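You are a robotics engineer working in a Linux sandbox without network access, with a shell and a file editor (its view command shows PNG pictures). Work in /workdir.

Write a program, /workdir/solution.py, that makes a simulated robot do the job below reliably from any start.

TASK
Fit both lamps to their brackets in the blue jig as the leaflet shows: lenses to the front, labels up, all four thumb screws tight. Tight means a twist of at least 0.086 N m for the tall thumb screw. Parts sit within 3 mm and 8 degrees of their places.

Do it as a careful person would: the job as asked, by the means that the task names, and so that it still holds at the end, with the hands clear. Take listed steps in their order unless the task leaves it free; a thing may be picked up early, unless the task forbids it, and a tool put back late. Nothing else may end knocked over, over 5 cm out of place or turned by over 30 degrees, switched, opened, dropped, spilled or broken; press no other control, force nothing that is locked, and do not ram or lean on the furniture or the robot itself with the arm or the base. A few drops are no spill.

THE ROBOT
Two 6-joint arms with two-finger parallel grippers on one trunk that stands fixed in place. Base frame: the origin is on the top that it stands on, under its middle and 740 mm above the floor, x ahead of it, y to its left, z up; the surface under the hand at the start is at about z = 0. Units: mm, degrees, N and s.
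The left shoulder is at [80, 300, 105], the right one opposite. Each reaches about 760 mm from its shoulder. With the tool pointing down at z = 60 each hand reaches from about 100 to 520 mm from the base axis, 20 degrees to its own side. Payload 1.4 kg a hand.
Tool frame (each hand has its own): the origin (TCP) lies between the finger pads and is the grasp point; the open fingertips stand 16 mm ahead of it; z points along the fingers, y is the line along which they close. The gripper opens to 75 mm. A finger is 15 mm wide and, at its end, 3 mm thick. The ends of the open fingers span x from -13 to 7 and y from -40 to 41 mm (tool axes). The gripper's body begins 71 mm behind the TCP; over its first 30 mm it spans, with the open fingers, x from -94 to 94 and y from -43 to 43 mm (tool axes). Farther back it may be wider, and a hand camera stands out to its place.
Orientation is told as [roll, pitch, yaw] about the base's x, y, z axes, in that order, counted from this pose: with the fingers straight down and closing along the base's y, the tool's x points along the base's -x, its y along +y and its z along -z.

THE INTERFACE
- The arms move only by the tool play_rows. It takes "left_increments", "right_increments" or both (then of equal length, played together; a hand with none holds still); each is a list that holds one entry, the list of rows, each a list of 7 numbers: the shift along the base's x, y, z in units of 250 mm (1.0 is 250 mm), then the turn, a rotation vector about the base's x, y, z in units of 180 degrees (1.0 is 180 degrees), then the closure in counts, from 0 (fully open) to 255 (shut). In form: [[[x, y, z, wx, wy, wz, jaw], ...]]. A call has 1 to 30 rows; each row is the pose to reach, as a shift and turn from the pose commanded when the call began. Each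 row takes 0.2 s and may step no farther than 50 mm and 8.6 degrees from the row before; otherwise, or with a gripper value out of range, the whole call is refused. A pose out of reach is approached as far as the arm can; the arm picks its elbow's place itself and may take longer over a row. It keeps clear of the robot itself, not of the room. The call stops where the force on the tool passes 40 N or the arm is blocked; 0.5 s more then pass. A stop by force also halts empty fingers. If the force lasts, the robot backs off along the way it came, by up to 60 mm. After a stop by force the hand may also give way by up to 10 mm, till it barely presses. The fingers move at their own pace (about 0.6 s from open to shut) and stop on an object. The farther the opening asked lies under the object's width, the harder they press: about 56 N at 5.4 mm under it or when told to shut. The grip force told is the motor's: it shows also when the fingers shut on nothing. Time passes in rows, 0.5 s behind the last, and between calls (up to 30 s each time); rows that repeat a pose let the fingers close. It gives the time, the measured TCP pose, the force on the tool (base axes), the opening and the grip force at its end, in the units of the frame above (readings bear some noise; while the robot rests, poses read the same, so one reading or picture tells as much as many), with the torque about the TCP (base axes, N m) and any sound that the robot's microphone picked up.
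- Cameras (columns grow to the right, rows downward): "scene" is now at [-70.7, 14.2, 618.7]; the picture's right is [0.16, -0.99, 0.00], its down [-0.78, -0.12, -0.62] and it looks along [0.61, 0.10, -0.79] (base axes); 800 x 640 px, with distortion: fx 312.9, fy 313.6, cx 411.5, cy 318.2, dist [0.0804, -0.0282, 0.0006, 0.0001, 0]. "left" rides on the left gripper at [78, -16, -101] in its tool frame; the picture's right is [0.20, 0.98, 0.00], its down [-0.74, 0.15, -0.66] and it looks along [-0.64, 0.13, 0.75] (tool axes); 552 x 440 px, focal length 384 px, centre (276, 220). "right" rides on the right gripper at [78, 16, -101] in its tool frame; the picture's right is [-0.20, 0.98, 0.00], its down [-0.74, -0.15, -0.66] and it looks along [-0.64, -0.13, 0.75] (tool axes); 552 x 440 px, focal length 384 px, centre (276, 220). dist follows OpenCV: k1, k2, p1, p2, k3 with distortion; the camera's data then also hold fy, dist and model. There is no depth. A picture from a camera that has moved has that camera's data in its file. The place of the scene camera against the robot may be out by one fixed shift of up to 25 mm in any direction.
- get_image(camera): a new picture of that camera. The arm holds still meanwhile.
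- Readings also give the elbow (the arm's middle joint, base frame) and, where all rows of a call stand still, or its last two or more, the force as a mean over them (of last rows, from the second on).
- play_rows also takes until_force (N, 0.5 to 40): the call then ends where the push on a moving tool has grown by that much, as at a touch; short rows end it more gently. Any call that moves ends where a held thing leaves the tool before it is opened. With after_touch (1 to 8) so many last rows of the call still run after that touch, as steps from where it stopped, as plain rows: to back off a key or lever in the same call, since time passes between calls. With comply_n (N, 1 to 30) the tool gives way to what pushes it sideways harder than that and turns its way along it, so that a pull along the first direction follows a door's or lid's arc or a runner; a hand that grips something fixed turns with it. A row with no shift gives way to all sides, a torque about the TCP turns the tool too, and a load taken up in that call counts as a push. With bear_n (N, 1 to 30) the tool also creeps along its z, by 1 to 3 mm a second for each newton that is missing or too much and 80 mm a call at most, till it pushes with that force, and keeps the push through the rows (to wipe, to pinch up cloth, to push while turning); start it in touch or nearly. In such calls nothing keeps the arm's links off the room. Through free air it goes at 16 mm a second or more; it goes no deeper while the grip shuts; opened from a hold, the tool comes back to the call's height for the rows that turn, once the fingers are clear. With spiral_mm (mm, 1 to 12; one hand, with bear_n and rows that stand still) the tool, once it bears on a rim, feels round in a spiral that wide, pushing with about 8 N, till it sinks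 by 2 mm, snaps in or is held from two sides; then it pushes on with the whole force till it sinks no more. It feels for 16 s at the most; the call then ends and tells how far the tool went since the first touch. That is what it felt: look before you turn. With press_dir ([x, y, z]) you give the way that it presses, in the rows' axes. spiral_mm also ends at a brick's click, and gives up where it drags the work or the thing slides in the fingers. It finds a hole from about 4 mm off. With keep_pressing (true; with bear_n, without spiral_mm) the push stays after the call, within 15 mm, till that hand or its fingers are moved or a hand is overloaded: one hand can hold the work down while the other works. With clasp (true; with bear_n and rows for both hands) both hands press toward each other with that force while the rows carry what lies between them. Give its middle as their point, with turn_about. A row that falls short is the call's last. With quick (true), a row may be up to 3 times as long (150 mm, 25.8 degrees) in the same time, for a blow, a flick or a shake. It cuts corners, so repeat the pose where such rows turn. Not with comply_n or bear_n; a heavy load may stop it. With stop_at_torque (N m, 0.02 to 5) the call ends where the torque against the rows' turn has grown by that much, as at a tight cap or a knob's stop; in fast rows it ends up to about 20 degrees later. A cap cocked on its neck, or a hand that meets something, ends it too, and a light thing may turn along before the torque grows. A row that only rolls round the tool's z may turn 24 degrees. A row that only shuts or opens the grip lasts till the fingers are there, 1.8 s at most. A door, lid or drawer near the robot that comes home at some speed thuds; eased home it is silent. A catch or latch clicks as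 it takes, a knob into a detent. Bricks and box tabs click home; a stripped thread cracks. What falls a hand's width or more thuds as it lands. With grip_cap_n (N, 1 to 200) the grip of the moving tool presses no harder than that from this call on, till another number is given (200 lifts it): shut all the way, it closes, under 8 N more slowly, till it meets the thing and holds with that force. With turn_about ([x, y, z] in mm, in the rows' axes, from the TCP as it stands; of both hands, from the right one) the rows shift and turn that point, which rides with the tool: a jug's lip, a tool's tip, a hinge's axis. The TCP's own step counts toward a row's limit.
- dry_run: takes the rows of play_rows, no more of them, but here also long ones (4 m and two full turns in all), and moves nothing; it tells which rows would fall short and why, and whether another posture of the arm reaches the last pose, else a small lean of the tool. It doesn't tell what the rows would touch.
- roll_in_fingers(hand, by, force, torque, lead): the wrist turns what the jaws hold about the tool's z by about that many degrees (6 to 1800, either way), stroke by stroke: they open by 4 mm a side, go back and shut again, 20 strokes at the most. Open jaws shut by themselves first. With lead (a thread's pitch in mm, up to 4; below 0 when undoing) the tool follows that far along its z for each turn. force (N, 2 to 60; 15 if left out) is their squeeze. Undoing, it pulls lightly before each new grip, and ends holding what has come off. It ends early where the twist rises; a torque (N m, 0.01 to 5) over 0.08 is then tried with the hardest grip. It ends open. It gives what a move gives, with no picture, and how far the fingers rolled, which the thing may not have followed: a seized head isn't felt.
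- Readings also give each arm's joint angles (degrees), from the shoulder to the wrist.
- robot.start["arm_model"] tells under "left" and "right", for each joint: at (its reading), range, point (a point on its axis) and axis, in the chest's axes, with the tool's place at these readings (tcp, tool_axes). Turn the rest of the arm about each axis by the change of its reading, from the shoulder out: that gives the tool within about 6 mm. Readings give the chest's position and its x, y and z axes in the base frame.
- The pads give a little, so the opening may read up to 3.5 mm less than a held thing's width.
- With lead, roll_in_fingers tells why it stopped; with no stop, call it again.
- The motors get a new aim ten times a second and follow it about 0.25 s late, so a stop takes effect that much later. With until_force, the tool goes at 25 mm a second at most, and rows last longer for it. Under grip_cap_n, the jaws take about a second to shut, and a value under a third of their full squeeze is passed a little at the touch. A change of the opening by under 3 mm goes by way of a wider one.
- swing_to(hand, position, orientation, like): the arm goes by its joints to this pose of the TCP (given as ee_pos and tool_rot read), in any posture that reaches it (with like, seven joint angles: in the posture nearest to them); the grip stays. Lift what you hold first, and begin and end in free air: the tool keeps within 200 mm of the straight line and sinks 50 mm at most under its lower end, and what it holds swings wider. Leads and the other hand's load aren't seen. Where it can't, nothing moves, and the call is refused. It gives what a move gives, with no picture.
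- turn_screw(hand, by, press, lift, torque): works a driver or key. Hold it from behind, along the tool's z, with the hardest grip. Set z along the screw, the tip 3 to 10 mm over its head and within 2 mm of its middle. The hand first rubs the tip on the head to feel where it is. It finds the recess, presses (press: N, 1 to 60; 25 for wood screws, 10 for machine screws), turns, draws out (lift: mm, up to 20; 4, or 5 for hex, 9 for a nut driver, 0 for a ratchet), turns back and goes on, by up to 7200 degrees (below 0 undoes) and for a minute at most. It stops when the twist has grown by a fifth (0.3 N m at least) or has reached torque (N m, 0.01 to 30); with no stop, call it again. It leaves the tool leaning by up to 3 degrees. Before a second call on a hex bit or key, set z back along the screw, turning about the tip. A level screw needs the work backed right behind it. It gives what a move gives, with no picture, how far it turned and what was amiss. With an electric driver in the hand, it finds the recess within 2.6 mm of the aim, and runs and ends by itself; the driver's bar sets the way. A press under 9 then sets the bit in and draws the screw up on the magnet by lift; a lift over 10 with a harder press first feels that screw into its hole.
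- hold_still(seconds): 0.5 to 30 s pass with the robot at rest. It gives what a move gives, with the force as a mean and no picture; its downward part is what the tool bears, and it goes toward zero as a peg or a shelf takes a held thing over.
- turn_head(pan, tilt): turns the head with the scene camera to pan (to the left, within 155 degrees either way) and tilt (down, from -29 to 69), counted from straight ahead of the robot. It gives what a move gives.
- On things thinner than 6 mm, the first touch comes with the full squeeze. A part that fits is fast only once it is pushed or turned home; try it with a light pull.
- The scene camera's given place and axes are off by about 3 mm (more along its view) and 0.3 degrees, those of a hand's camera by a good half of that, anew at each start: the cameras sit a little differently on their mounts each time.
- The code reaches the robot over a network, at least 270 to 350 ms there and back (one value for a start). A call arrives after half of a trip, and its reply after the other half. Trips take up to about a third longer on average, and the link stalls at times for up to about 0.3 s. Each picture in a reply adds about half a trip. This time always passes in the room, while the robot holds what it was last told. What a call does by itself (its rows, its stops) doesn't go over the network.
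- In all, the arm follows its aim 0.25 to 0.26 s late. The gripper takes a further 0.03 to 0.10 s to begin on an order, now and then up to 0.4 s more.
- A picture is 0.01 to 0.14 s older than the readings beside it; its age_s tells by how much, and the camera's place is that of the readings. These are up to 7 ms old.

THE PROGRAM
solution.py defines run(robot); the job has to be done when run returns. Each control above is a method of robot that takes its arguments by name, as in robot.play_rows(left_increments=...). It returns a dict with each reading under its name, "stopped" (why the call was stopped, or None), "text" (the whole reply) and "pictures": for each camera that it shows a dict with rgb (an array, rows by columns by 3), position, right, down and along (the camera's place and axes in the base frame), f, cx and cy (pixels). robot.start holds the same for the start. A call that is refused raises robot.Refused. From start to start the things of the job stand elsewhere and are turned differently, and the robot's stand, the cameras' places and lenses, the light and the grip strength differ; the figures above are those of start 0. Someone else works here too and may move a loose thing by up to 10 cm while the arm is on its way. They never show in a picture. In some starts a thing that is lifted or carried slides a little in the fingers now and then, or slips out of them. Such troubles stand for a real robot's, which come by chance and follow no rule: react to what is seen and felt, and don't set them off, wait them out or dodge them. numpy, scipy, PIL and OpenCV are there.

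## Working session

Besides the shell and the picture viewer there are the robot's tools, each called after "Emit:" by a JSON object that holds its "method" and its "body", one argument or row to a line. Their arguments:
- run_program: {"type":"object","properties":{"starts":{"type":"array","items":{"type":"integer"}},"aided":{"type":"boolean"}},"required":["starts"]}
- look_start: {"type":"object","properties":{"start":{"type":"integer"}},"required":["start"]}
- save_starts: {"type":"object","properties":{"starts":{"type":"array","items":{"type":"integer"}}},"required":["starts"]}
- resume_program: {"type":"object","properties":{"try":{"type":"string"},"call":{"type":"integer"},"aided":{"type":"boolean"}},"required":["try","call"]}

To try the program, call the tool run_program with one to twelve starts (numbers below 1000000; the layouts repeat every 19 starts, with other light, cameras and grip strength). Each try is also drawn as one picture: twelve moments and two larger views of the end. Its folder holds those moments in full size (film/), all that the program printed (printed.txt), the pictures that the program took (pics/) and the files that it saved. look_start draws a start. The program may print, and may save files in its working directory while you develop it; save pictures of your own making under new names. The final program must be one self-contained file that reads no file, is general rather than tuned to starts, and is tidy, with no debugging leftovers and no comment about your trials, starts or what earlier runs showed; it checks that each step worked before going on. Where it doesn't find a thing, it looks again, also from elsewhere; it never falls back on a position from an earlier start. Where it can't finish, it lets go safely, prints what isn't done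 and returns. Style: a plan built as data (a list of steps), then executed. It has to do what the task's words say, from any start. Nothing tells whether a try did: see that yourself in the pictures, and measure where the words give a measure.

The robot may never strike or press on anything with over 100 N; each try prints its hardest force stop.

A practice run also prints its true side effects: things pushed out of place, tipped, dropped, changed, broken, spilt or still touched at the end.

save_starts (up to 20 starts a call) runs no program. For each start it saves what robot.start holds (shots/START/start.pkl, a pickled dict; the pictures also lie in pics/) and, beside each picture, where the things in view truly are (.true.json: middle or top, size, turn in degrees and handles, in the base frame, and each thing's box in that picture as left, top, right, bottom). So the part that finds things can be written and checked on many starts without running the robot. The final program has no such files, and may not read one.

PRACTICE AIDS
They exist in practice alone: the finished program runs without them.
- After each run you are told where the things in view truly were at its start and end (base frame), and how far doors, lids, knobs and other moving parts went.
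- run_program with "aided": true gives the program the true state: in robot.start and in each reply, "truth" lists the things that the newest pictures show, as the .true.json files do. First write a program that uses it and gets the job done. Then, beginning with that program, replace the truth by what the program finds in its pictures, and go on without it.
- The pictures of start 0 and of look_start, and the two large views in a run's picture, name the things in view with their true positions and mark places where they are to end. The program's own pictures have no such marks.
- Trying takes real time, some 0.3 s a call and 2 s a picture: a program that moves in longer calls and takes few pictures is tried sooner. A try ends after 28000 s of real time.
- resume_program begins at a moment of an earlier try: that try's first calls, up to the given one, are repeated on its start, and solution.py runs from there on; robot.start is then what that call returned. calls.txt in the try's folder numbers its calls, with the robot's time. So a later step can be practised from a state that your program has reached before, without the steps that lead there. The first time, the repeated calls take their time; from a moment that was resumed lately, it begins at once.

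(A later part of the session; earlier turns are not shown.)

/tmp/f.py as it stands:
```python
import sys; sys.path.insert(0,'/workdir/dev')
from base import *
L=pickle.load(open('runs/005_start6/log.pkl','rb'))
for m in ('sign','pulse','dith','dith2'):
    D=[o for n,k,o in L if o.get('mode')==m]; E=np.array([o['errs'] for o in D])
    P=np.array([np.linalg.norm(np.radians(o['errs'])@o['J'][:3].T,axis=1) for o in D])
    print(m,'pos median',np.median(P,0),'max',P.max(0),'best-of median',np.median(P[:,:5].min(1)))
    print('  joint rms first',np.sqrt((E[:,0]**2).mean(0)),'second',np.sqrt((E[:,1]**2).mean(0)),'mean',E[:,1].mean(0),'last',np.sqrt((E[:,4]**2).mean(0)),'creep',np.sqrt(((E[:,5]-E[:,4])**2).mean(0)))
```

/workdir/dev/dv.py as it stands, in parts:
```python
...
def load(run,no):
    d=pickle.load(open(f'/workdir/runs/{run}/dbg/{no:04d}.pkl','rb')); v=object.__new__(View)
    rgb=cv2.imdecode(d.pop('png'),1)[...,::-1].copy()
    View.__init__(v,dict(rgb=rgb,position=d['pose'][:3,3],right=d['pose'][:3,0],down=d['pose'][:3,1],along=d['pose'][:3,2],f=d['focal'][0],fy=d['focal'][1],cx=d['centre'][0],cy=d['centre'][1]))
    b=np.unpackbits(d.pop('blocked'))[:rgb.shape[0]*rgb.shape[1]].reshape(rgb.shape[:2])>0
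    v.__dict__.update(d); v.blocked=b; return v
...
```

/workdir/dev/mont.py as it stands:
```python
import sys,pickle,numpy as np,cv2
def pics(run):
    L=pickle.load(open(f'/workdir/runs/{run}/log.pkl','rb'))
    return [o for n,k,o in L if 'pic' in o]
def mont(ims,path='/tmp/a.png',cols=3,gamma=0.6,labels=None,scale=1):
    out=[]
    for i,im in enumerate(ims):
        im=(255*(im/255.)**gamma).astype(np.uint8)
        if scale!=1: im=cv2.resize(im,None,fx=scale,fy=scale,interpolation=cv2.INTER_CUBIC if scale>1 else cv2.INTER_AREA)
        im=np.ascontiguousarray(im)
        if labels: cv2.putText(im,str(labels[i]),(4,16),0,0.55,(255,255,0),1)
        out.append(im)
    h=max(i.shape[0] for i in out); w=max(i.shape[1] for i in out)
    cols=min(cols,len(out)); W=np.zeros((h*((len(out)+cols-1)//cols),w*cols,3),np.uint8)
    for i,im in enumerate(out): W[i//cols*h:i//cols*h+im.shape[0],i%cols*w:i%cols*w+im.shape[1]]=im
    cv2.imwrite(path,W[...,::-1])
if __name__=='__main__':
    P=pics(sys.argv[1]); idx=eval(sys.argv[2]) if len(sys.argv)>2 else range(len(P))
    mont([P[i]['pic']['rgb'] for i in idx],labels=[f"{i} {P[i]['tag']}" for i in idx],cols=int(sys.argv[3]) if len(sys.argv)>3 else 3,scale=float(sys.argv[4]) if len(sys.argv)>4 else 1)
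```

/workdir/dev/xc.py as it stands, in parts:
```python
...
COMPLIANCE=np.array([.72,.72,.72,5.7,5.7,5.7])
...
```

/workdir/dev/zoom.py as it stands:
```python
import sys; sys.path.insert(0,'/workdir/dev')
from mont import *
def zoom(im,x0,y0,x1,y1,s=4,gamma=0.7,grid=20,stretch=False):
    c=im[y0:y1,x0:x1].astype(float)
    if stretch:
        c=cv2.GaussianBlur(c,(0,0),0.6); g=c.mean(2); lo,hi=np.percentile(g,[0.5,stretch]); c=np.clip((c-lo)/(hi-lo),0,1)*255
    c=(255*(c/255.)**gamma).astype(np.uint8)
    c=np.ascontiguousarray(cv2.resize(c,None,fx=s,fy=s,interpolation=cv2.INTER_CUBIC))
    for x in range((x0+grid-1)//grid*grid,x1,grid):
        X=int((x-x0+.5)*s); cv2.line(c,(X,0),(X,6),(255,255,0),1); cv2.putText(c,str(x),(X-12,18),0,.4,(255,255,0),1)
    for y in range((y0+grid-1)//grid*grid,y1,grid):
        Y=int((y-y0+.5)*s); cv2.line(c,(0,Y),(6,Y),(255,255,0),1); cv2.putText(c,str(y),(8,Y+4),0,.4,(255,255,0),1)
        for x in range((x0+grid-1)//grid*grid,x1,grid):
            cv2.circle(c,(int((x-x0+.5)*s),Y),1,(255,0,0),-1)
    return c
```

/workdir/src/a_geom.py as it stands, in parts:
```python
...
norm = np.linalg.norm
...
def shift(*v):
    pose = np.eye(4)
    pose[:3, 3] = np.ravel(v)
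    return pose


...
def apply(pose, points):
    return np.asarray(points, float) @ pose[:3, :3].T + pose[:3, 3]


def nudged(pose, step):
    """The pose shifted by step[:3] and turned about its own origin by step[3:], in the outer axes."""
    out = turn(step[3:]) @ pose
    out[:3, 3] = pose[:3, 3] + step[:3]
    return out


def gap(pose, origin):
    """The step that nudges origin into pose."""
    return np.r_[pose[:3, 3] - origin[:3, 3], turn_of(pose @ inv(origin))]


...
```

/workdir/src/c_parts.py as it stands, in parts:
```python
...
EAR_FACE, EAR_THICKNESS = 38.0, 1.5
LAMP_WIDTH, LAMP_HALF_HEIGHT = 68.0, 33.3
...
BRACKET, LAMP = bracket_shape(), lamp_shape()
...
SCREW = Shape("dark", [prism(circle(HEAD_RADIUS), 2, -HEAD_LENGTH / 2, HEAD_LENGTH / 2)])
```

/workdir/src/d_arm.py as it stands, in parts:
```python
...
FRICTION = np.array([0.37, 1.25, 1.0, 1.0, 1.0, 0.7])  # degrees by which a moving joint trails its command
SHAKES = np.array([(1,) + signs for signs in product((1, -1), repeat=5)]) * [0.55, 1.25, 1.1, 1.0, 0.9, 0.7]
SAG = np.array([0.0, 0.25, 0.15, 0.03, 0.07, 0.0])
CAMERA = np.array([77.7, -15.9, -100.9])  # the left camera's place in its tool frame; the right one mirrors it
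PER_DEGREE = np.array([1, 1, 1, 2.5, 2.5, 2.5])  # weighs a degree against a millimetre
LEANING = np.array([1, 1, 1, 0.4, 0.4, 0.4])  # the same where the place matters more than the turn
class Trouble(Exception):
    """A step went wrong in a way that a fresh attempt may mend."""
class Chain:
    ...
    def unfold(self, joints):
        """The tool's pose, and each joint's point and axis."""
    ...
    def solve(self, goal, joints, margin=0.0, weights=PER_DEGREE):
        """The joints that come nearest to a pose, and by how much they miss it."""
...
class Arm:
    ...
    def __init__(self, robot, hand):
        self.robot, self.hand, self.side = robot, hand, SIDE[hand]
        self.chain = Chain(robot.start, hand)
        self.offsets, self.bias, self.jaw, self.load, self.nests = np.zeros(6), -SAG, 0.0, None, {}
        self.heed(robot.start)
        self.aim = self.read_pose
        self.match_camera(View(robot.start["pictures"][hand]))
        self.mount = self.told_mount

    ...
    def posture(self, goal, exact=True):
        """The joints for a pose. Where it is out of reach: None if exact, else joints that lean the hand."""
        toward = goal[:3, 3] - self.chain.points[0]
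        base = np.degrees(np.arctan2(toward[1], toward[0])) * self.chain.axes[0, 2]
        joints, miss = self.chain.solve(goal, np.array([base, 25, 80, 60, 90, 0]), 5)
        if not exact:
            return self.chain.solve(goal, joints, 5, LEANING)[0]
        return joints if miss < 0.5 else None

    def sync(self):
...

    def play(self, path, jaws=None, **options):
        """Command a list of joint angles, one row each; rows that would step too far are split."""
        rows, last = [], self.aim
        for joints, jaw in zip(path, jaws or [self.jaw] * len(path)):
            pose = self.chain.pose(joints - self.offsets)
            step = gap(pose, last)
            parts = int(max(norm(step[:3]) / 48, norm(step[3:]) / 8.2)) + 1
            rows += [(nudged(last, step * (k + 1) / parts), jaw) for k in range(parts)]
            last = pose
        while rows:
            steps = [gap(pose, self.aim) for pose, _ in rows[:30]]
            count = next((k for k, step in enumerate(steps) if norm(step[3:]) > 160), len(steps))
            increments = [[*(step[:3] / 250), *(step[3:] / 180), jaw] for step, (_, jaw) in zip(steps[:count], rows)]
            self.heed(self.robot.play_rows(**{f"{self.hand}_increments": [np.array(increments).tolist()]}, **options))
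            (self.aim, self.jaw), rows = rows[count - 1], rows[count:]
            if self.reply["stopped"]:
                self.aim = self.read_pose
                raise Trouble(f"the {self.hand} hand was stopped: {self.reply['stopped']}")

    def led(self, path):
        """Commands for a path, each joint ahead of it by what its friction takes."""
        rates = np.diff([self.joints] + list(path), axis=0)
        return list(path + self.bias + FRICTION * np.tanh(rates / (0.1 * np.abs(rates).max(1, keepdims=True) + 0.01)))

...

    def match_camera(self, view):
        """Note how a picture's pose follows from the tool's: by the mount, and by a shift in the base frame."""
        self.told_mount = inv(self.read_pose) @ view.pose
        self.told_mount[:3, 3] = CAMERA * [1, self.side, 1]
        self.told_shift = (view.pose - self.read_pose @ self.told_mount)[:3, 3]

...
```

```bash
cd /workdir; cat src/b_vision.py src/e_find.py
```

```text
# ---------------------------------------------------------------- fitting solid models to pictures

def box(x0, x1, y0, y1, z0, z1):
    return np.array([[x, y, z] for x in (x0, x1) for y in (y0, y1) for z in (z0, z1)], float)


def flat(outline, axis, at):
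    return np.insert(np.array(outline, float), axis, at, 1)


def prism(outline, axis, low, high):
    return np.vstack([flat(outline, axis, low), flat(outline, axis, high)])


def circle(radius, corners=24):
    angle = np.arange(corners) * 2 * np.pi / corners
    return radius * np.column_stack([np.cos(angle), np.sin(angle)])


def oblong(a, b):
    return np.array([[a, b], [-a, b], [-a, -b], [a, -b]], float)


def rounded(a, b, radius):
    arc = circle(radius, 16)
    return np.vstack([np.roll(arc, -4 * k, 0)[:5] + corner for k, corner in enumerate(oblong(a - radius, b - radius))])


def both_sides(*solids):
    return [solid * [1, side, 1] for side in (1, -1) for solid in solids]


class Shape:
    """Convex solids of one tone ("blue" or "dark"), and bright marks given as (outline, normal)."""

    def __init__(self, tone, solids, marks=()):
        self.tone, self.solids, self.marks, self.planes = tone, solids, marks, []
        self.corners = np.vstack(solids + [outline for outline, _ in marks])
        edges, first = [], 0
        for solid in solids:
            hull = ConvexHull(solid)
            normals = hull.equations[:, :3]
            self.planes.append(np.unique(hull.equations.round(5), axis=0))
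            for i, (triangle, neighbours) in enumerate(zip(hull.simplices, hull.neighbors)):
                for k, j in enumerate(neighbours):
                    if j > i and normals[i] @ normals[j] < 0.9999:
                        edges.append(np.r_[np.delete(triangle, k) + first, 0, normals[i], normals[j]])
            first += len(solid)
        for outline, normal in marks:
            for i in range(len(outline)):
                inward = unit(outline.mean(0) - (outline[i] + outline[i - 1]) / 2)
                edges.append(np.r_[first + i, first + (i - 1) % len(outline), 1, normal, inward])
            first += len(outline)
        edges = np.array(edges)
        self.ends, self.is_mark = edges[:, :2].astype(int), edges[:, 2] > 0
        self.face_a, self.face_b = edges[:, 3:6], edges[:, 6:]

    def hides(self, eye, points):
        """Which points lie behind one of the solids, seen from the eye."""
        ways, hidden = unit(eye - points), np.zeros(len(points), bool)
        for planes in self.planes:
            rate = ways @ planes[:, :3].T
            cut = -(points @ planes[:, :3].T + planes[:, 3] + 0.05) / np.where(np.abs(rate) < 1e-9, 1e-9, rate)
            enter = np.maximum(np.where(rate < 0, cut, -1e9).max(1), 0)
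            leave = np.minimum(np.where(rate >= 0, cut, 1e9).min(1), norm(eye - points, axis=1))
            hidden |= leave - enter > 0.4
        return hidden

    def edge_points(self, eye, spacing):
        """Visible points on edges: edge numbers, places along them, and which of them lie on a solid's rim."""
        a, b = self.corners[self.ends.T]
        front_a, front_b = ((eye - a) * self.face_a).sum(1) > 0, ((eye - a) * self.face_b).sum(1) > 0
        rim = (front_a != front_b) & ~self.is_mark
        crease = front_a & ((self.face_a * self.face_b).sum(1) < 0.85) & (self.tone == "blue")
        facing = (unit(eye - a) * self.face_a).sum(1) > 0.3
        chosen = np.flatnonzero(np.where(self.is_mark, facing, rim | crease))
        counts = np.maximum(1, np.round(norm(b - a, axis=1)[chosen] / spacing)).astype(int)
        edge = np.repeat(chosen, counts)
        along = np.concatenate([(np.arange(n) + 0.5) / n for n in counts])[:, None]
        seen = self.is_mark[edge] | ~self.hides(eye, a[edge] + along * (b - a)[edge])
        return edge[seen], along[seen], rim[edge[seen]]


class View:
    """A picture as a pinhole camera would take it, with the camera's reported pose."""

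    def __init__(self, picture):
        self.rgb = picture["rgb"]
        self.pose = frame(picture["position"], picture["right"], picture["down"], picture["along"])
        self.focal = np.array([picture["f"], picture.get("fy", picture["f"])], float)
        self.centre = np.array([picture["cx"], picture["cy"]], float)
        if picture.get("dist") is not None:
            matrix = np.array([[self.focal[0], 0, self.centre[0]], [0, self.focal[1], self.centre[1]], [0, 0, 1]])
            self.rgb = cv2.undistort(self.rgb, matrix, np.array(picture["dist"], float))
        self.smooth = cv2.GaussianBlur(self.rgb.astype(np.float32), (0, 0), 0.8)
        red, green, blue = np.moveaxis(self.smooth, 2, 0)
        self.blueness = (blue - (red + green) / 2) / (red + green + blue + 30)
        self.brightness = np.log(self.smooth.mean(2) + 25)
        self.blocked = np.zeros(self.rgb.shape[:2], bool)

    def pixels(self, points):
        return points[..., :2] / np.maximum(points[..., 2:], 1.0) * self.focal + self.centre

    def rays(self, pixels):
        pixels = np.asarray(pixels, float)
        return unit(np.concatenate([(pixels - self.centre) / self.focal, np.ones(pixels.shape[:-1] + (1,))], -1))

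    def cover(self, solids, pose, grow=0):
        """The pixels covered by solids at this pose in the camera's frame."""
        mask = np.zeros(self.rgb.shape[:2], np.uint8)
        for solid in solids:
            points = apply(pose, solid)
            points = points[points[:, 2] > 10]
            if len(points) > 2:
                outline = cv2.convexHull((np.clip(self.pixels(points), -3000, 3000) * 8).astype(np.int32))
                cv2.fillConvexPoly(mask, outline, 1, shift=3)
        return (cv2.dilate(mask, np.ones((2 * grow + 1,) * 2, np.uint8)) if grow else mask) > 0


def sample(image, pixels):
    pixels = pixels.astype(np.float32)
    return cv2.remap(image, pixels[..., 0], pixels[..., 1], cv2.INTER_LINEAR, borderMode=cv2.BORDER_REPLICATE)


class Edges:
    """A shape's edges as they should appear at a pose, and the picture's edges found across each of them."""

    def __init__(self, view, shape, pose, reach, others=()):
        eye = inv(pose)[:3, 3]
        edge, along, rim = shape.edge_points(eye, min(max(norm(eye), 100), 400) / 100)
        a, b = shape.corners[shape.ends[edge].T]
        points, mark = a + along * (b - a), shape.is_mark[edge]
        across = unit(np.cross(b - a, eye - points))
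        bright_side = shape.face_b[edge] + shape.face_a[edge] * ~mark[:, None]
        across *= np.sign((across * bright_side).sum(1, keepdims=True))
        pixels = view.pixels(apply(pose, points))
        tangent = unit(view.pixels(apply(pose, points + 0.01 * unit(b - a))) - pixels)
        normal = tangent[:, ::-1] * [1, -1]
        normal *= np.sign(((view.pixels(apply(pose, points + 0.01 * across)) - pixels) * normal).sum(1, keepdims=True))
        size = np.array(view.rgb.shape[1::-1])
        inside = (apply(pose, points)[:, 2] > 10) & (pixels > 3).all(1) & (pixels < size - 4).all(1)
        at, beside = (np.clip(p, 0, size - 1).round().astype(int) for p in (pixels, pixels + 2.5 * normal))
        outline = rim & ~view.cover(shape.solids, pose)[beside[:, 1], beside[:, 0]]
        use = inside & ~view.blocked[at[:, 1], at[:, 0]] & (outline | mark | (shape.tone == "blue"))
        for other, where in others:
            to_other = inv(where) @ pose
            use[use] = ~other.hides(apply(to_other, eye), apply(to_other, points[use] + across[use]))
            if other.tone == "dark" == shape.tone:
                use &= mark | ~view.cover(other.solids, where)[beside[:, 1], beside[:, 0]]
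        self.view, self.edge, self.along = view, edge[use], along[use]
        self.points, self.pixels, self.normal = points[use], pixels[use], normal[use]
        self.signed = (outline | mark)[use]
        if use.any():
            self._search(shape.tone, reach)

    def _search(self, tone, reach):
        steps = np.arange(-np.ceil(reach) - 2, np.ceil(reach) + 2.1, 0.5)
        line = self.pixels[:, None] + self.normal[:, None] * steps[:, None]
        colour, level = sample(self.view.smooth, line), sample(self.view.brightness, line)
        slope = norm(colour[:, 2:] - colour[:, :-2], axis=2)
        before, here, after = slope[:, 1:-3], slope[:, 2:-2], slope[:, 3:-1]
        peak = (here >= before) & (here > after)
        self.offsets = steps[3:-3] + 0.25 * peak * (before - after) / np.minimum(before - 2 * here + after, -1e-6)
        if tone == "blue":
            blue = sample(self.view.blueness, line)
            contrast = (blue[:, :-6] - blue[:, 6:]) / 0.12
            contrast = np.where(self.signed[:, None], contrast, here / 12 * (blue[:, 3:-3] > 0.12))
        else:
            contrast = (level[:, 6:] - level[:, :-6]) / 0.25
        self.strength = peak * np.clip(contrast, 0, 1) ** 2

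    def match(self, pose, width):
        """Each point's distance from its edge in pixels, its weight, and the distance's slopes by a nudge."""
        points = apply(pose, self.points)
        moved = ((self.view.pixels(points) - self.pixels) * self.normal).sum(1)
        errors = moved[:, None] - self.offsets
        belief = self.strength * np.exp(-0.5 * (errors / width) ** 2)
        total = belief.sum(1)
        rate = self.normal * self.view.focal / points[:, 2:]
        rate = np.column_stack([rate, -(rate * points[:, :2]).sum(1) / points[:, 2]])
        slopes = np.column_stack([rate, np.radians(np.cross(points - pose[:3, 3], rate))])
        return (belief * errors).sum(1) / (total + 1e-9), total / (total + 0.15), slopes


class Fit:
    """A shape's pose in the camera's frame, drawn from a guess onto the picture's edges.

    doubt is the guess's covariance; reach is how many pixels it may be off; others are (shape, pose) in the way.
    """

    def __init__(self, view, shape, guess, doubt, reach=8.0, others=()):
        self.pose, self.support, self.share, self.information = guess, 0.0, 0.0, np.zeros((6, 6))
        prior, width = inv(doubt), reach / 1.5
        for last in [False] * int(np.ceil(np.log(width / 0.8) / np.log(1.5)) + 1) + [True]:
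            edges = Edges(view, shape, self.pose, 2.5 * width + 1, others)
            if len(edges.points) < 10:
                self.support = self.share = 0.0
                return
            for _ in range(5):
                errors, weights, slopes = edges.match(self.pose, width)
                trust = weights / (4 * width ** 2)
                self.information = slopes.T @ (slopes * trust[:, None])
                pull = slopes.T @ (errors * trust) + prior @ gap(self.pose, guess)
                self.pose = nudged(self.pose, -np.linalg.solve(self.information + prior, pull))
            if last:
                self.support = weights[edges.signed].sum() / 0.87
                self.share = self.support / max(edges.signed.sum(), 1)
            width = max(width / 1.5, 0.8)


def spread(mm, degrees, axes=np.eye(4)):
    """The covariance of a pose from its likely shifts and turns along the given axes."""
    both = np.kron(np.eye(2), axes[:3, :3])
    return both @ np.diag(np.r_[np.ones(3) * mm, np.ones(3) * degrees] ** 2) @ both.T


def slide(view, shape, pose, likeness, reach):
    """Swing a pose about the camera till the shape covers what looks most like it."""
    mask = view.cover(shape.solids, pose)[::2, ::2]
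    if not mask.any():
        return pose
    r = int(reach) // 2
    score = cv2.copyMakeBorder((likeness * ~view.blocked)[::2, ::2].astype(np.float32), r, r, r, r, cv2.BORDER_CONSTANT)
    score = cv2.matchTemplate(score, mask.astype(np.float32), cv2.TM_CCORR)
    move = (np.array(np.unravel_index(score.argmax(), score.shape))[::-1] - r) * 2
    middle = np.argwhere(mask).mean(0)[::-1] * 2
    return turn(np.degrees(np.cross(view.rays(middle), view.rays(middle + move)))) @ pose


# ---------------------------------------------------------------- finding things that stand on the table

def darkness(view):
    """From 0 to 1, how much each pixel looks like a black part rather than the mat or the jig."""
    red, green, blue = np.moveaxis(view.smooth, 2, 0)
    level = view.smooth.mean(2)
    mat = (green > 1.08 * red) & (green > 1.03 * blue) & ~view.blocked
    ground = np.percentile(level[mat] if mat.sum() > 3000 else level[~view.blocked], 65)
    return np.clip((0.6 - level / ground) / 0.22, 0, 1) * (view.blueness < 0.12)


def blueness(view):
    return np.clip((view.blueness - 0.11) / 0.1, 0, 1)


def on_level(view, pixels, height):
    """Where the rays through pixels meet a level plane."""
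    rays, eye = view.rays(pixels) @ view.pose[:3, :3].T, view.pose[:3, 3]
    return eye + rays * (height - eye[2]) / np.minimum(rays[..., 2:], -1e-3)


def search(view, shape, likeness, stances, where):
    """Poses at which the shape's outline matches the picture, as (score, pose), the best first.

    stances are the poses to try, less their place on the table; where tells which places may be tried.
    """
    size = norm(np.ptp(shape.corners, axis=0))
    middle = (shape.corners.min(0) + shape.corners.max(0)) / 2
    height, to_camera = apply(stances[0], middle)[2], inv(view.pose)
    seeds = on_level(view, np.argwhere((likeness > 0.5) & ~view.blocked)[:, ::-1], height)
    seeds = seeds[where(seeds) & (norm(seeds - view.pose[:3, 3], axis=1) < 1100)]
    cells, which = np.unique((seeds[:, :2] // (size / 3)), axis=0, return_inverse=True)
    found = []
    for members in (seeds[which.ravel() == k] for k in range(len(cells))):
        seed = members.mean(0)
        centre = apply(to_camera, seed)
        scale = view.focal[0] / centre[2]
        if len(members) < 0.004 * (size * scale) ** 2:
            continue
        zoom = 40 / (size * scale)
        corner = view.pixels(centre) - 40 / zoom
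        warp = np.column_stack([np.eye(2), -corner]) * zoom
        patch, known = (cv2.warpAffine(cv2.blur(image.astype(np.float32), (int(1 / zoom) | 1,) * 2), warp, (80, 80))
                        for image in (likeness * ~view.blocked, ~view.blocked))
        patch += 0.4 * (1 - known)
        for stance in stances:
            pose = shift(seed - apply(stance, middle)) @ stance
            stencil = outline_stencil(view, shape, to_camera @ pose, corner + 12 / zoom, zoom)
            scores = cv2.matchTemplate(patch, stencil, cv2.TM_CCORR)
            move = np.array(np.unravel_index(scores.argmax(), scores.shape))[::-1] - 12
            pose = shift(on_level(view, view.pixels(centre) + move / zoom, height) - seed) @ pose
            found.append((float(scores.max()), pose))
    return sorted((entry for entry in found if where(entry[1][None, :3, 3])[0]), key=lambda entry: -entry[0])


def outline_stencil(view, shape, pose, corner, zoom):
    """Weights that add up to 1 inside the shape's outline and to -1 in a band around it."""
    def drawn(solids):
        mask = np.zeros((112, 112), np.uint8)
        for solid in solids:
            points = np.clip((view.pixels(apply(pose, solid)) - corner) * zoom * 2 + 0.5, -999, 999)
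            cv2.fillConvexPoly(mask, cv2.convexHull((points * 8).astype(np.int32)), 1, shift=3)
        return cv2.resize(mask.astype(np.float32), (56, 56), interpolation=cv2.INTER_AREA)

    eye = inv(pose)[:3, 3]
    whole = drawn(shape.solids)
    marks = drawn([outline for outline, normal in shape.marks if (eye - outline[0]) @ normal > 0])
    band = cv2.dilate(whole, cv2.getStructuringElement(cv2.MORPH_ELLIPSE, (9, 9))) - whole + 0.3 * marks
    inside = whole - marks
    return inside / max(inside.sum(), 1) - band / max(band.sum(), 1)


def apart(found, distance, least):
    """The best of the poses that lie near one another."""
    kept = []
    for score, pose in found:
        if score >= least and all(norm(pose[:2, 3] - other[:2, 3]) > distance for _, other in kept):
            kept.append((score, pose))
    return kept


def upright(height, headings):
    return [shift(0, 0, height) @ turn(Z, angle) for angle in headings]
```

```bash
cd /workdir; for f in x3 x8 x10 x11 x14; do echo "#### $f"; if [ $f = x10 -o $f = x11 -o $f = x14 ]; then awk '/^def main/{p=1} p' dev/$f.py; else cat dev/$f.py; fi; done; cat dev/dv.py; ls runs
```

```text
#### x3
def main(robot):
    cell=Cell(robot)
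    get_ready(cell); say('jig',cell.jig[:3,3],heading(cell.jig)); things(cell)
    calibrate(cell); say('jig',cell.jig[:3,3],heading(cell.jig),cell.left.offsets,cell.right.offsets,cell.head_shift); things(cell)
    checkpoint(cell)
    for shape,n in ((BRACKET,1),(BRACKET,0),(LAMP,1),(LAMP,0)):
        seat_part(cell,shape,n); say('seated',cell.things[-1].off); checkpoint(cell)
    cell.park(cell.left); checkpoint(cell)
#### x8
def main(robot):
    cell=restore('/workdir/runs/014_start6/ck/0142.pkl',robot); arm=cell.right
    th=min([t for t in cell.things if t.shape is SCREW],key=lambda t:norm(t.pose[:2,3]-[177,-154]))
    g=screw_grasp(105,30); P=th.pose.copy()
    def tr(tag):
        o=robot.get_image(camera='right'); t=[t for t in o['truth'] if 'thumb' in t['name'] and norm(np.array(t['centre'][:2])-[177,-154])<20]
        say('R',tag,[(x['centre'],x['yaw'],x['tilt'],x['foot_top_z']) for x in t],'hand',gap(arm.pose,P@g),arm.opening,arm.reply['right_gripper_force'])
    tr('start')
    arm.settle(shift(2*Z)@P@g,tries=1); tr('settle+2')
    arm.settle(shift(-0*Z)@P@g,tries=1); tr('settle0')
    arm.settle(shift(-3*Z)@P@g,tries=1); tr('settle-3')
    arm.bias=-SAG
    arm.settle(shift(3.5*Z)@P@g,tries=2); tr('settle3.5')
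    arm.open_to(0); tr('shut')
    arm.move(shift(5*Z)@arm.pose,pace=3); tr('up5')
    arm.move(shift(25*Z)@P@g,pace=5); tr('up25')
    arm.settle(shift(25*Z)@P@g,tries=1); tr('settled')
    arm.settle(shift(25*Z)@P@g,tries=1); tr('settled')
    cell.things.remove(th); arm.load,th.pose=th,inv(g)
    v=arm.look(); f=cell.sight(v,SCREW,arm.pose@th.pose,[3,3,.1],.1,but=th); say('in hand',(inv(arm.pose)@f.place)[:3,3],th.pose[:3,3]); th.pose=inv(arm.pose)@f.place@turn(Z,105)
    seat=screw_seat(arm,cell.nest(0))
    cell.travel(arm,arm.posture(seat@shift(0,0,60)@inv(th.pose),False))
    for s in (0,30,-30,0):
        arm.settle(seat@shift(0,0,25)@turn(Z,s)@inv(th.pose),tries=1); truth(robot,s)
    checkpoint(cell)
#### x10
def main(robot):
    cell=restore('/workdir/runs/018_start6/ck/0175.pkl',robot); arm=cell.right; th=arm.load
    rematch(robot,arm); say(arm.told_shift)
    th.pose=th.pose@shift(-0.6,-0.6,0); say(th.pose[:3,3]); arm.bias=-SAG
    nest=cell.nest(0); spin=10
    def goal(d,up=0,side=0): return screw_seat(arm,nest)@shift(up,side,d)@turn(Z,spin)@inv(th.pose)
    def off(tag):
        a=(inv(screw_seat(arm,nest))@arm.pose@th.pose)[:3,3]
        T=robot.get_image(camera='right')['truth']; T={t['name'].split()[-1]:t for t in T if abs(t['centre'][0]-300)<50 and abs(t['centre'][1]-20)<90}
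        c=np.array(T['screw']['centre'])-[299,20,108]
        say('R',tag,a,'true',[c[2],-c[0],-c[1]-38.5],T['screw']['tilt'],'bracket',T['bracket']['centre'],T['bracket']['tilt'],'lamp',T['lamp']['centre'],'F',arm.reply['right_wrist_force'])
    arm.settle(goal(13),tries=2)
    for k in range(6):
        v=arm.look(); nest=cell.sight(v,NEST,cell.nest(0),2.5,.7).place; off('look')
        if k%2==0:
            arm.settle(goal(10.5),tolerance=.7,tries=3); off('near')
            b=arm.bias.copy(); shaky(arm,arm.line([goal(3.5)],1.0),2.6); off('pushed')
        else:
            arm.settle(goal(10.5,2),tolerance=1.5,tries=2); off('above')
            shaky(arm,arm.line([goal(6,2),goal(5,0),goal(3.5,-2)],.7),2.6); off('swept')
        checkpoint(cell)
        arm.settle(goal(13),tries=1)
#### x11
def main(robot):
    cell=restore('/workdir/runs/020_start6/ck/0187.pkl',robot); arm=cell.right; th=arm.load
    nest=shift(-1.2,0.8,-0.3)@cell.nest(0); S=screw_seat(arm,nest); arm.bias=-SAG
    def goal(spin,d): return S@shift(0,0,d)@turn(Z,spin)@inv(th.pose)
    def off(tag):
        a=(inv(S)@arm.pose@th.pose)[:3,3]
        T=robot.get_image(camera='right')['truth']; T={t['name'].split()[-1]:t for t in T if abs(t['centre'][0]-300)<50 and abs(t['centre'][1]-20)<90}
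        c=np.array(T['screw']['centre'])-[299,20,108]
        say('R',tag,a,'true',np.array([c[2],-c[0],-c[1]-38.5]),T['screw']['tilt'],T['screw']['foot_top_z'],'bracket',np.array(T['bracket']['centre'])-[299,20,90],T['bracket']['tilt'],'lamp',np.array(T['lamp']['centre'])-[305,20,108],T['lamp']['tilt'],'F',arm.reply['right_wrist_force'],arm.reply['right_ft_torque'],arm.opening,arm.reply['right_gripper_force'])
        return -c[1]-38.5
    J=lambda w:255*(1-w/75)
    def arc(a,b,d,step):
        q=arm.joints; out=[]
        for s in np.linspace(a,b,int(abs(a-b)/step)+2)[1:]:
            q=arm.chain.solve(goal(s,d),q,3,LEANING)[0]; out.append(q)
        return np.array(out)
    c=arm.led(arc(10,-40,3.5,7.5)); arm.play(c+c[-1:]); d=off('first')
    arm.open_to(31); d=off('open')
    for k in range(24):
        c=arm.led(arc(-40,45,d+.5,7.5)); arm.play(c+c[-1:])
        if k<3: off('back')
        arm.open_to(19)
        if k<3: off('shut')
        c=arm.led(arc(45,-40,d,7.5)); arm.play(c+c[-1:])
        off('turned')
        arm.open_to(31); d=off(f'open {k}')
        if k%4==3: checkpoint(cell)
#### x14
def main(robot):
    setup(robot,'/workdir/runs/021_start6/ck/0341.pkl')
    L=cell.left; at=hold(L,cell.nest(0),12); off('held'); checkpoint(cell)
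    for k in range(9):
        c=arm.led(arc(-40,40,1,7.5)); arm.play(c+arm.shaken(arm.posture(goal(40,0.5)))); off('free')
        arm.open_to(0); a=40
        for s in (15,-10,-35):
            arm.play(arm.led(arc(a,s,.5,7.5))+arm.shaken(arm.posture(goal(s,0.5)))); off(f'cmd {s}'); a=s
        arm.open_to(31); off('open'); L.heed(arm.reply); say('L',gap(L.pose,at(0)),L.reply['left_wrist_force']); checkpoint(cell)
# dv.py RUN [numbers] [cols] [scale]: draw the debug views
from lib import *
import os
SH=dict(JIG=JIG,NEST=NEST,BRACKET=BRACKET,LAMP=LAMP,SCREW=SCREW)
def load(run,no):
    d=pickle.load(open(f'/workdir/runs/{run}/dbg/{no:04d}.pkl','rb')); v=object.__new__(View)
    rgb=cv2.imdecode(d.pop('png'),1)[...,::-1].copy()
    View.__init__(v,dict(rgb=rgb,position=d['pose'][:3,3],right=d['pose'][:3,0],down=d['pose'][:3,1],along=d['pose'][:3,2],f=d['focal'][0],fy=d['focal'][1],cx=d['centre'][0],cy=d['centre'][1]))
    b=np.unpackbits(d.pop('blocked'))[:rgb.shape[0]*rgb.shape[1]].reshape(rgb.shape[:2])>0
    v.__dict__.update(d); v.blocked=b; return v
def nums(run): return sorted(int(f[:4]) for f in os.listdir(f'/workdir/runs/{run}/dbg'))
def show(v,s=1,crop=None):
    last={}
    for it in v.items:
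        if it['name'] in SH: last[(it['name'],tuple((it['pose'][:3,3]/25).round()))]=it
    x0,y0,x1,y1=crop or (0,0,*v.rgb.shape[1::-1])
    im=cv2.resize((255*(v.rgb[y0:y1,x0:x1]/255.)**.6).astype(np.uint8),None,fx=s,fy=s,interpolation=cv2.INTER_CUBIC if s>=1 else cv2.INTER_AREA)
    for j,it in enumerate(last.values()):
        E=Edges(v,SH[it['name']],it['pose'],2,[(SH[a],b) for a,b in it['others'] if a in SH]); col=[(255,0,0),(255,255,0),(255,0,255),(0,255,255)][j%4]
        for u in (E.pixels-[x0,y0]+.5)*s-.5: cv2.circle(im,(int(round(u[0])),int(round(u[1]))),1 if s>1.5 else 0,col,-1)
        cv2.putText(im,f"{it['name']} {it['share']:.2f}",(4,32+14*j),0,.4,col,1)
    return im
if __name__=='__main__':
    run=sys.argv[1]; N=nums(run); print(N)
    if len(sys.argv)>2: N=eval(sys.argv[2])
    crop=eval(sys.argv[5]) if len(sys.argv)>5 else None
    mont([show(load(run,n),float(sys.argv[4]) if len(sys.argv)>4 else 1,crop) for n in N],cols=int(sys.argv[3]) if len(sys.argv)>3 else 3,gamma=1,labels=N)
002_start6
003_start6
004_start0
004_start6
005_start6
006_start6
007_start6
008_start6
009_start6
010_start6
011_start0
011_start11
011_start2
011_start6
012_start0
013_start11
014_start6
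015_start6
016_start6
017_start6
018_start6
019_start6
020_start6
021_start6
022_start6
023_start6
024_start6
```

View /workdir/start0/pics/000_scene.png

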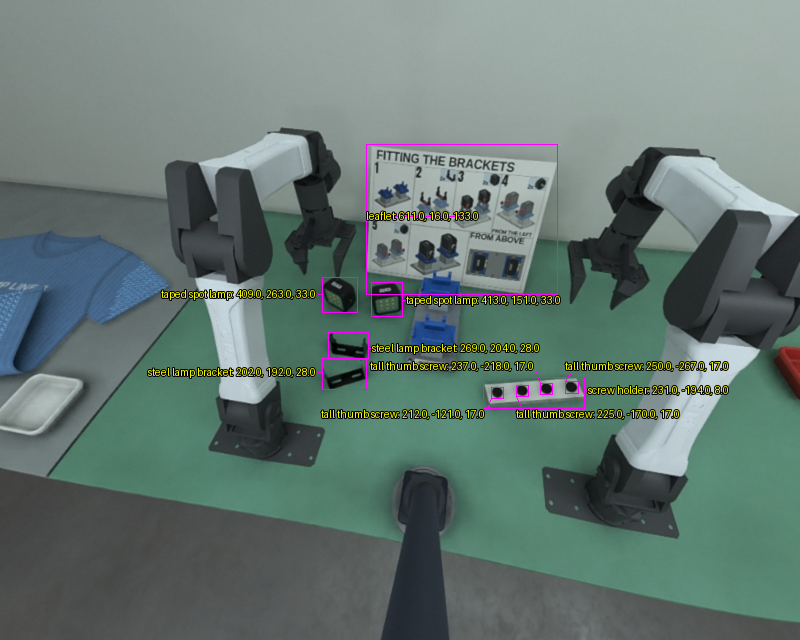

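```bash
cd /workdir; cp -r src dev/src_ctx4; python - <<'E'
import re
def sub(f,a,b):
    s=open(f).read(); assert s.count(a)==1,(f,a,s.count(a)); open(f,'w').write(s.replace(a,b))
f='src/d_arm.py'
sub(f,'''CAMERA = np''','''COMPLIANCE = np.array([0.72, 0.72, 0.72, 5.7, 5.7, 5.7]) / 1000  # degrees by which a joint gives way per N mm
CAMERA = np''')
sub(f,'''        return joints if miss < 0.5 else None
''','''        folded = joints[2] > (138 if joints[1] < -35 else 158)
        return joints if miss < 0.5 and not folded else None
''')
s=open(f).read()
a=s.index('    def led(self, path):'); b=s.index('    def match_camera')
s=s[:a]+'''    def braced(self, joints, push=0 * Z):
        """The command that holds these joint angles while the hand bears its load and pushes with a force."""
        pose, points, axes = self.chain.unfold(joints)
        force = push + (WEIGHTS[self.load.shape] if self.load else 0) * Z
        return joints + self.bias + COMPLIANCE * (np.cross(axes, apply(pose, 12 * Z) - points) @ force)

    def led(self, path, start=None):
        """Commands for a path, each joint ahead of it by what its friction takes."""
        rates = np.diff([self.joints if start is None else start] + list(path), axis=0)
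        leads = FRICTION * np.tanh(rates / (0.1 * np.abs(rates).max(1, keepdims=True) + 0.01))
        return [self.braced(joints) + lead for joints, lead in zip(path, leads)]

    def shake(self, joints):
        """A swing of all joints, each by about its friction, that moves the fingertips least."""
        pose, points, axes = self.chain.unfold(joints)
        return SHAKES[norm(SHAKES @ np.cross(axes, apply(pose, 10 * Z) - points), axis=1).argmin()]

    def shaken(self, joints, push=0 * Z):
        """Commands that shake the joints through their friction, so that they come to rest at these angles."""
        sizes = np.r_[np.linspace(3.0, 1.4, 8) * (-1) ** np.arange(8), 0.1]
        return list(self.braced(joints, push) + sizes[:, None] * self.shake(joints))

    def line(self, goals, pace):
        """Joint angles along straight lines through poses, at about pace mm a row."""
        joints, path, last = self.joints, [], self.pose
        for goal in goals:
            step = gap(goal, last)
            count = int(norm(step * [1, 1, 1, 5, 5, 5]) / pace) + 1
            for k in range(count):
                joints, _ = self.chain.solve(nudged(last, step * (k + 1) / count), joints, 3, LEANING)
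                path.append(joints)
            last = goal
        return np.array(path)

    def move(self, *goals, pace=15.0):
        commands = self.led(self.line(goals, pace))
        self.play(commands + commands[-1:])

    def settle(self, goal, tolerance=1.0, tries=3, pace=8.0):
        """Go to a pose in free air as exactly as the joints allow."""
        path = self.line([goal], pace)
        commands = self.led(path)[:-1] + [self.braced(path[-1])]
        for _ in range(tries):
            self.play(commands + self.shaken(path[-1]))
            miss = norm(gap(goal, self.pose)[:3])
            if miss > 14:
                raise Trouble(f"the {self.hand} hand did not get to where it was sent")
            self.bias, commands = np.clip(self.bias + 0.4 * (path[-1] - self.joints), -SAG - 0.8, 0.8 - SAG), []
            if miss < tolerance:
                break

    def ease(self, *goals, pace=2.5, push=0 * Z):
        """Go slowly through poses with the joints kept loose by a tremor, so that the hand yields to what it meets.

        At the last pose the hand builds up a push, given as a force.
        """
        path = list(self.line(goals, pace))
        path += path[-1:] * (len(path) % 2)
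        shares = [0.0] * len(path) + ([0.25, 0.5, 0.75, 1.0] if push.any() else []) + [1.0] * 5
        path += path[-1:] * (len(shares) - len(path))
        sizes = np.r_[np.full(len(path) - 5, 2.6), 2.6, 2.2, 1.8, 1.4, 0] * (-1) ** np.arange(len(path))
        shake = self.shake(path[-1])
        self.play([self.braced(joints, share * push) + size * shake for joints, share, size in zip(path, shares, sizes)])

    def feel_down(self, goal, tip):
        """Lower the hand till a point of it rests on something near a pose; tells the pose at which it does."""
        self.ease(shift(-5 * Z) @ goal, pace=2.5)
        return shift((apply(self.pose, tip) - apply(goal, tip))[2] * Z) @ goal

    @property
    def command(self):
        return self.chain.solve(self.aim, self.read_joints)[0] + self.offsets

    def open_to(self, width):
        self.play([self.command], [width])

'''+s[b:]
s=s.replace('''    def play(self, path, jaws=None, **options):
        """Command a list of joint angles, one row each; rows that would step too far are split."""
        rows, last = [], self.aim
        for joints, jaw in zip(path, jaws or [self.jaw] * len(path)):''','''    def play(self, path, widths=None):
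        """Command joint angles and openings, one row each; rows that would step too far are split."""
        rows, last = [], self.aim
        for joints, width in zip(path, widths or [self.width] * len(path)):''')
s=s.replace("rows += [(nudged(last, step * (k + 1) / parts), jaw) for k in range(parts)]","rows += [(nudged(last, step * (k + 1) / parts), width) for k in range(parts)]")
s=s.replace("increments = [[*(step[:3] / 250), *(step[3:] / 180), jaw] for step, (_, jaw) in zip(steps[:count], rows)]","increments = [[*(step[:3] / 250), *(step[3:] / 180), 255 * (1 - width / 75)]\n                          for step, (_, width) in zip(steps[:count], rows)]")
s=s.replace("[np.array(increments).tolist()]}, **options))","[np.array(increments).tolist()]}))")
s=s.replace("(self.aim, self.jaw), rows","(self.aim, self.width), rows")
s=s.replace("self.offsets, self.bias, self.jaw, self.load, self.nests = np.zeros(6), -SAG, 0.0, None, {}","self.offsets, self.bias, self.width, self.load, self.nests = np.zeros(6), -SAG, 75.0, None, {}")
open(f,'w').write(s)
f='src/c_parts.py'
s=open(f).read().rstrip('\n')+'''
WEIGHTS = {BRACKET: 0.5, LAMP: 1.3, SCREW: 0.1}
WIDTHS = {BRACKET: EAR_THICKNESS, LAMP: LAMP_WIDTH, SCREW: 20.0}  # the opening with which each is held


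'''
open(f,'w').write(s)
E
cat dev/lib.py | head -60; ls shots | head -50 | tr '\n' ' '; grep -n "sound\|NOTE" runs/024_start6/log.txt | head -5; sed -n 1,12p runs/024_start6/calls.txt
```

```text
import sys,glob,pickle,json
sys.path.insert(0,'/workdir/dev')
from mont import mont,pics
from zoom import zoom
import numpy as np
np.set_printoptions(precision=2,suppress=True,linewidth=170)
for f in sorted(glob.glob('/workdir/src/[a-z]_*.py')): exec(compile(open(f).read(),f,'exec'))
def draw(v,items,s=2,crop=None,gamma=.6):
    x0,y0,x1,y1=crop or (0,0,*v.rgb.shape[1::-1])
    im=cv2.resize((255*(v.rgb[y0:y1,x0:x1]/255.)**gamma).astype(np.uint8),None,fx=s,fy=s,interpolation=cv2.INTER_CUBIC)
    for j,(sh,T) in enumerate(items):
        E=Edges(v,sh,T,2,[o for k,o in enumerate(items) if k!=j])
        for u in (E.pixels-[x0,y0]+.5)*s-.5: cv2.circle(im,(int(round(u[0])),int(round(u[1]))),1 if s>1 else 0,[(255,0,0),(255,255,0),(255,0,255),(0,255,255)][j%4],-1)
    return im
def around(v,sh,T,pad=12,size=None):
    u=v.pixels(apply(T,sh.corners)); c=(u.min(0)+u.max(0))/2; r=size/2 if size else (u.max(0)-u.min(0)).max()/2+pad
    H,W=v.rgb.shape[:2]
    return int(max(c[0]-r,0)),int(max(c[1]-r,0)),int(min(c[0]+r,W)),int(min(c[1]+r,H))
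def pp(par): return {k:round(float(x),2) for k,x in par.items()}
def bundle(obs,fn,par,free,widths,psig={},tied=None):
    "obs: list of dict(view,pose,guess,doubt,others)"
    par=dict(par); p0=dict(par); n=len(free)
    for w in widths:
        sh=fn(par); dV=[]
        for a in free:
            q=dict(par); q[a]+=.01; dV.append((fn(q,True)-sh.corners)/.01)
        H=np.diag([1/psig.get(a,1.5)**2 for a in free]); b=H@np.array([par[a]-p0[a] for a in free]); keep=[]
        for o in obs:
            E=Edges(o['view'],sh,o['pose'],2.5*w+1,o.get('others',()))
            if len(E.points)<10: o['share']=0; continue
            r,wt,J=E.match(o['pose'],w); o['share']=wt[E.signed].mean()/.87; o['n']=len(r); wt=wt/(w*w)*(o['share']>.35)
            G=J[:,:3]@o['pose'][:3,:3]; i,j=sh.ends[E.edge].T
            Jp=np.array([((d[i]*(1-E.along)+d[j]*E.along)*G).sum(1) for d in dV]).T
            P=inv(o['doubt']); A=inv(J.T@(J*wt[:,None])+P); B=Jp.T@(J*wt[:,None]); g=J.T@(wt*r)+P@gap(o['pose'],o['guess'])
            H=H+Jp.T@(Jp*wt[:,None])-B@A@B.T; b=b+Jp.T@(wt*r)-B@A@g; keep.append((o,A,B,g))
        x=-np.linalg.solve(H,b)
        for a,d in zip(free,x): par[a]+=d
        for o,A,B,g in keep: o['pose']=nudged(o['pose'],-A@(g+B.T@x))
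    print('sd',dict(zip(free,np.sqrt(np.diag(inv(H))).round(2).tolist())))
    return par
def shp(tone,solids,marks,raw): return np.vstack(solids+[m for m,_ in marks]) if raw else Shape(tone,solids,marks)
def offline(path):
    G=globals(); src=open('/workdir/dev/hook.py').read()
    if 'restore' not in G:
        exec(src[src.index('NAME={'):src.index('class Spy')]+'import pickle as _pk, os as _os\n_N={}\n'+src[src.index('def restore'):src.index('def run(')],G)
    return G['restore']('/workdir/runs/'+path,None)
def rawview(run,no,arm):
    from PIL import Image
    p=json.load(open(f'/workdir/runs/{run}/pics/{no:03d}_{arm.hand}.json')); p['rgb']=np.array(Image.open(f'/workdir/runs/{run}/pics/{no:03d}_{arm.hand}.png').convert('RGB'))
    class R:
        def get_image(s,camera): return {'pictures':{camera:p}}
    arm.robot=R(); return arm.look()
0 1 10 11 12 13 14 15 16 17 18 2 3 4 5 6 7 8 9 84:[410 880s]   NOTE play_rows {'stopped in row 11 (right hand)': 'the held thing left the tool; the commanded pose is now the measured one'}
1 1.3 s turn_head
2 1.7 s get_image
3 3.0 s swing_to
4 5.2 s play_rows
5 8.9 s play_rows
6 10.8 s hold_still
7 11.1 s get_image
8 12.4 s swing_to
9 14.6 s play_rows
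10 18.1 s play_rows
11 19.9 s hold_still
12 20.2 s get_image
```

```bash
cd /workdir; grep -v "  play\|  sight" runs/011_start6/log.txt | cut -c1-170 | sed -n 1,90p
```

```text
grep: runs/011_start6/log.txt: No such file or directory
```

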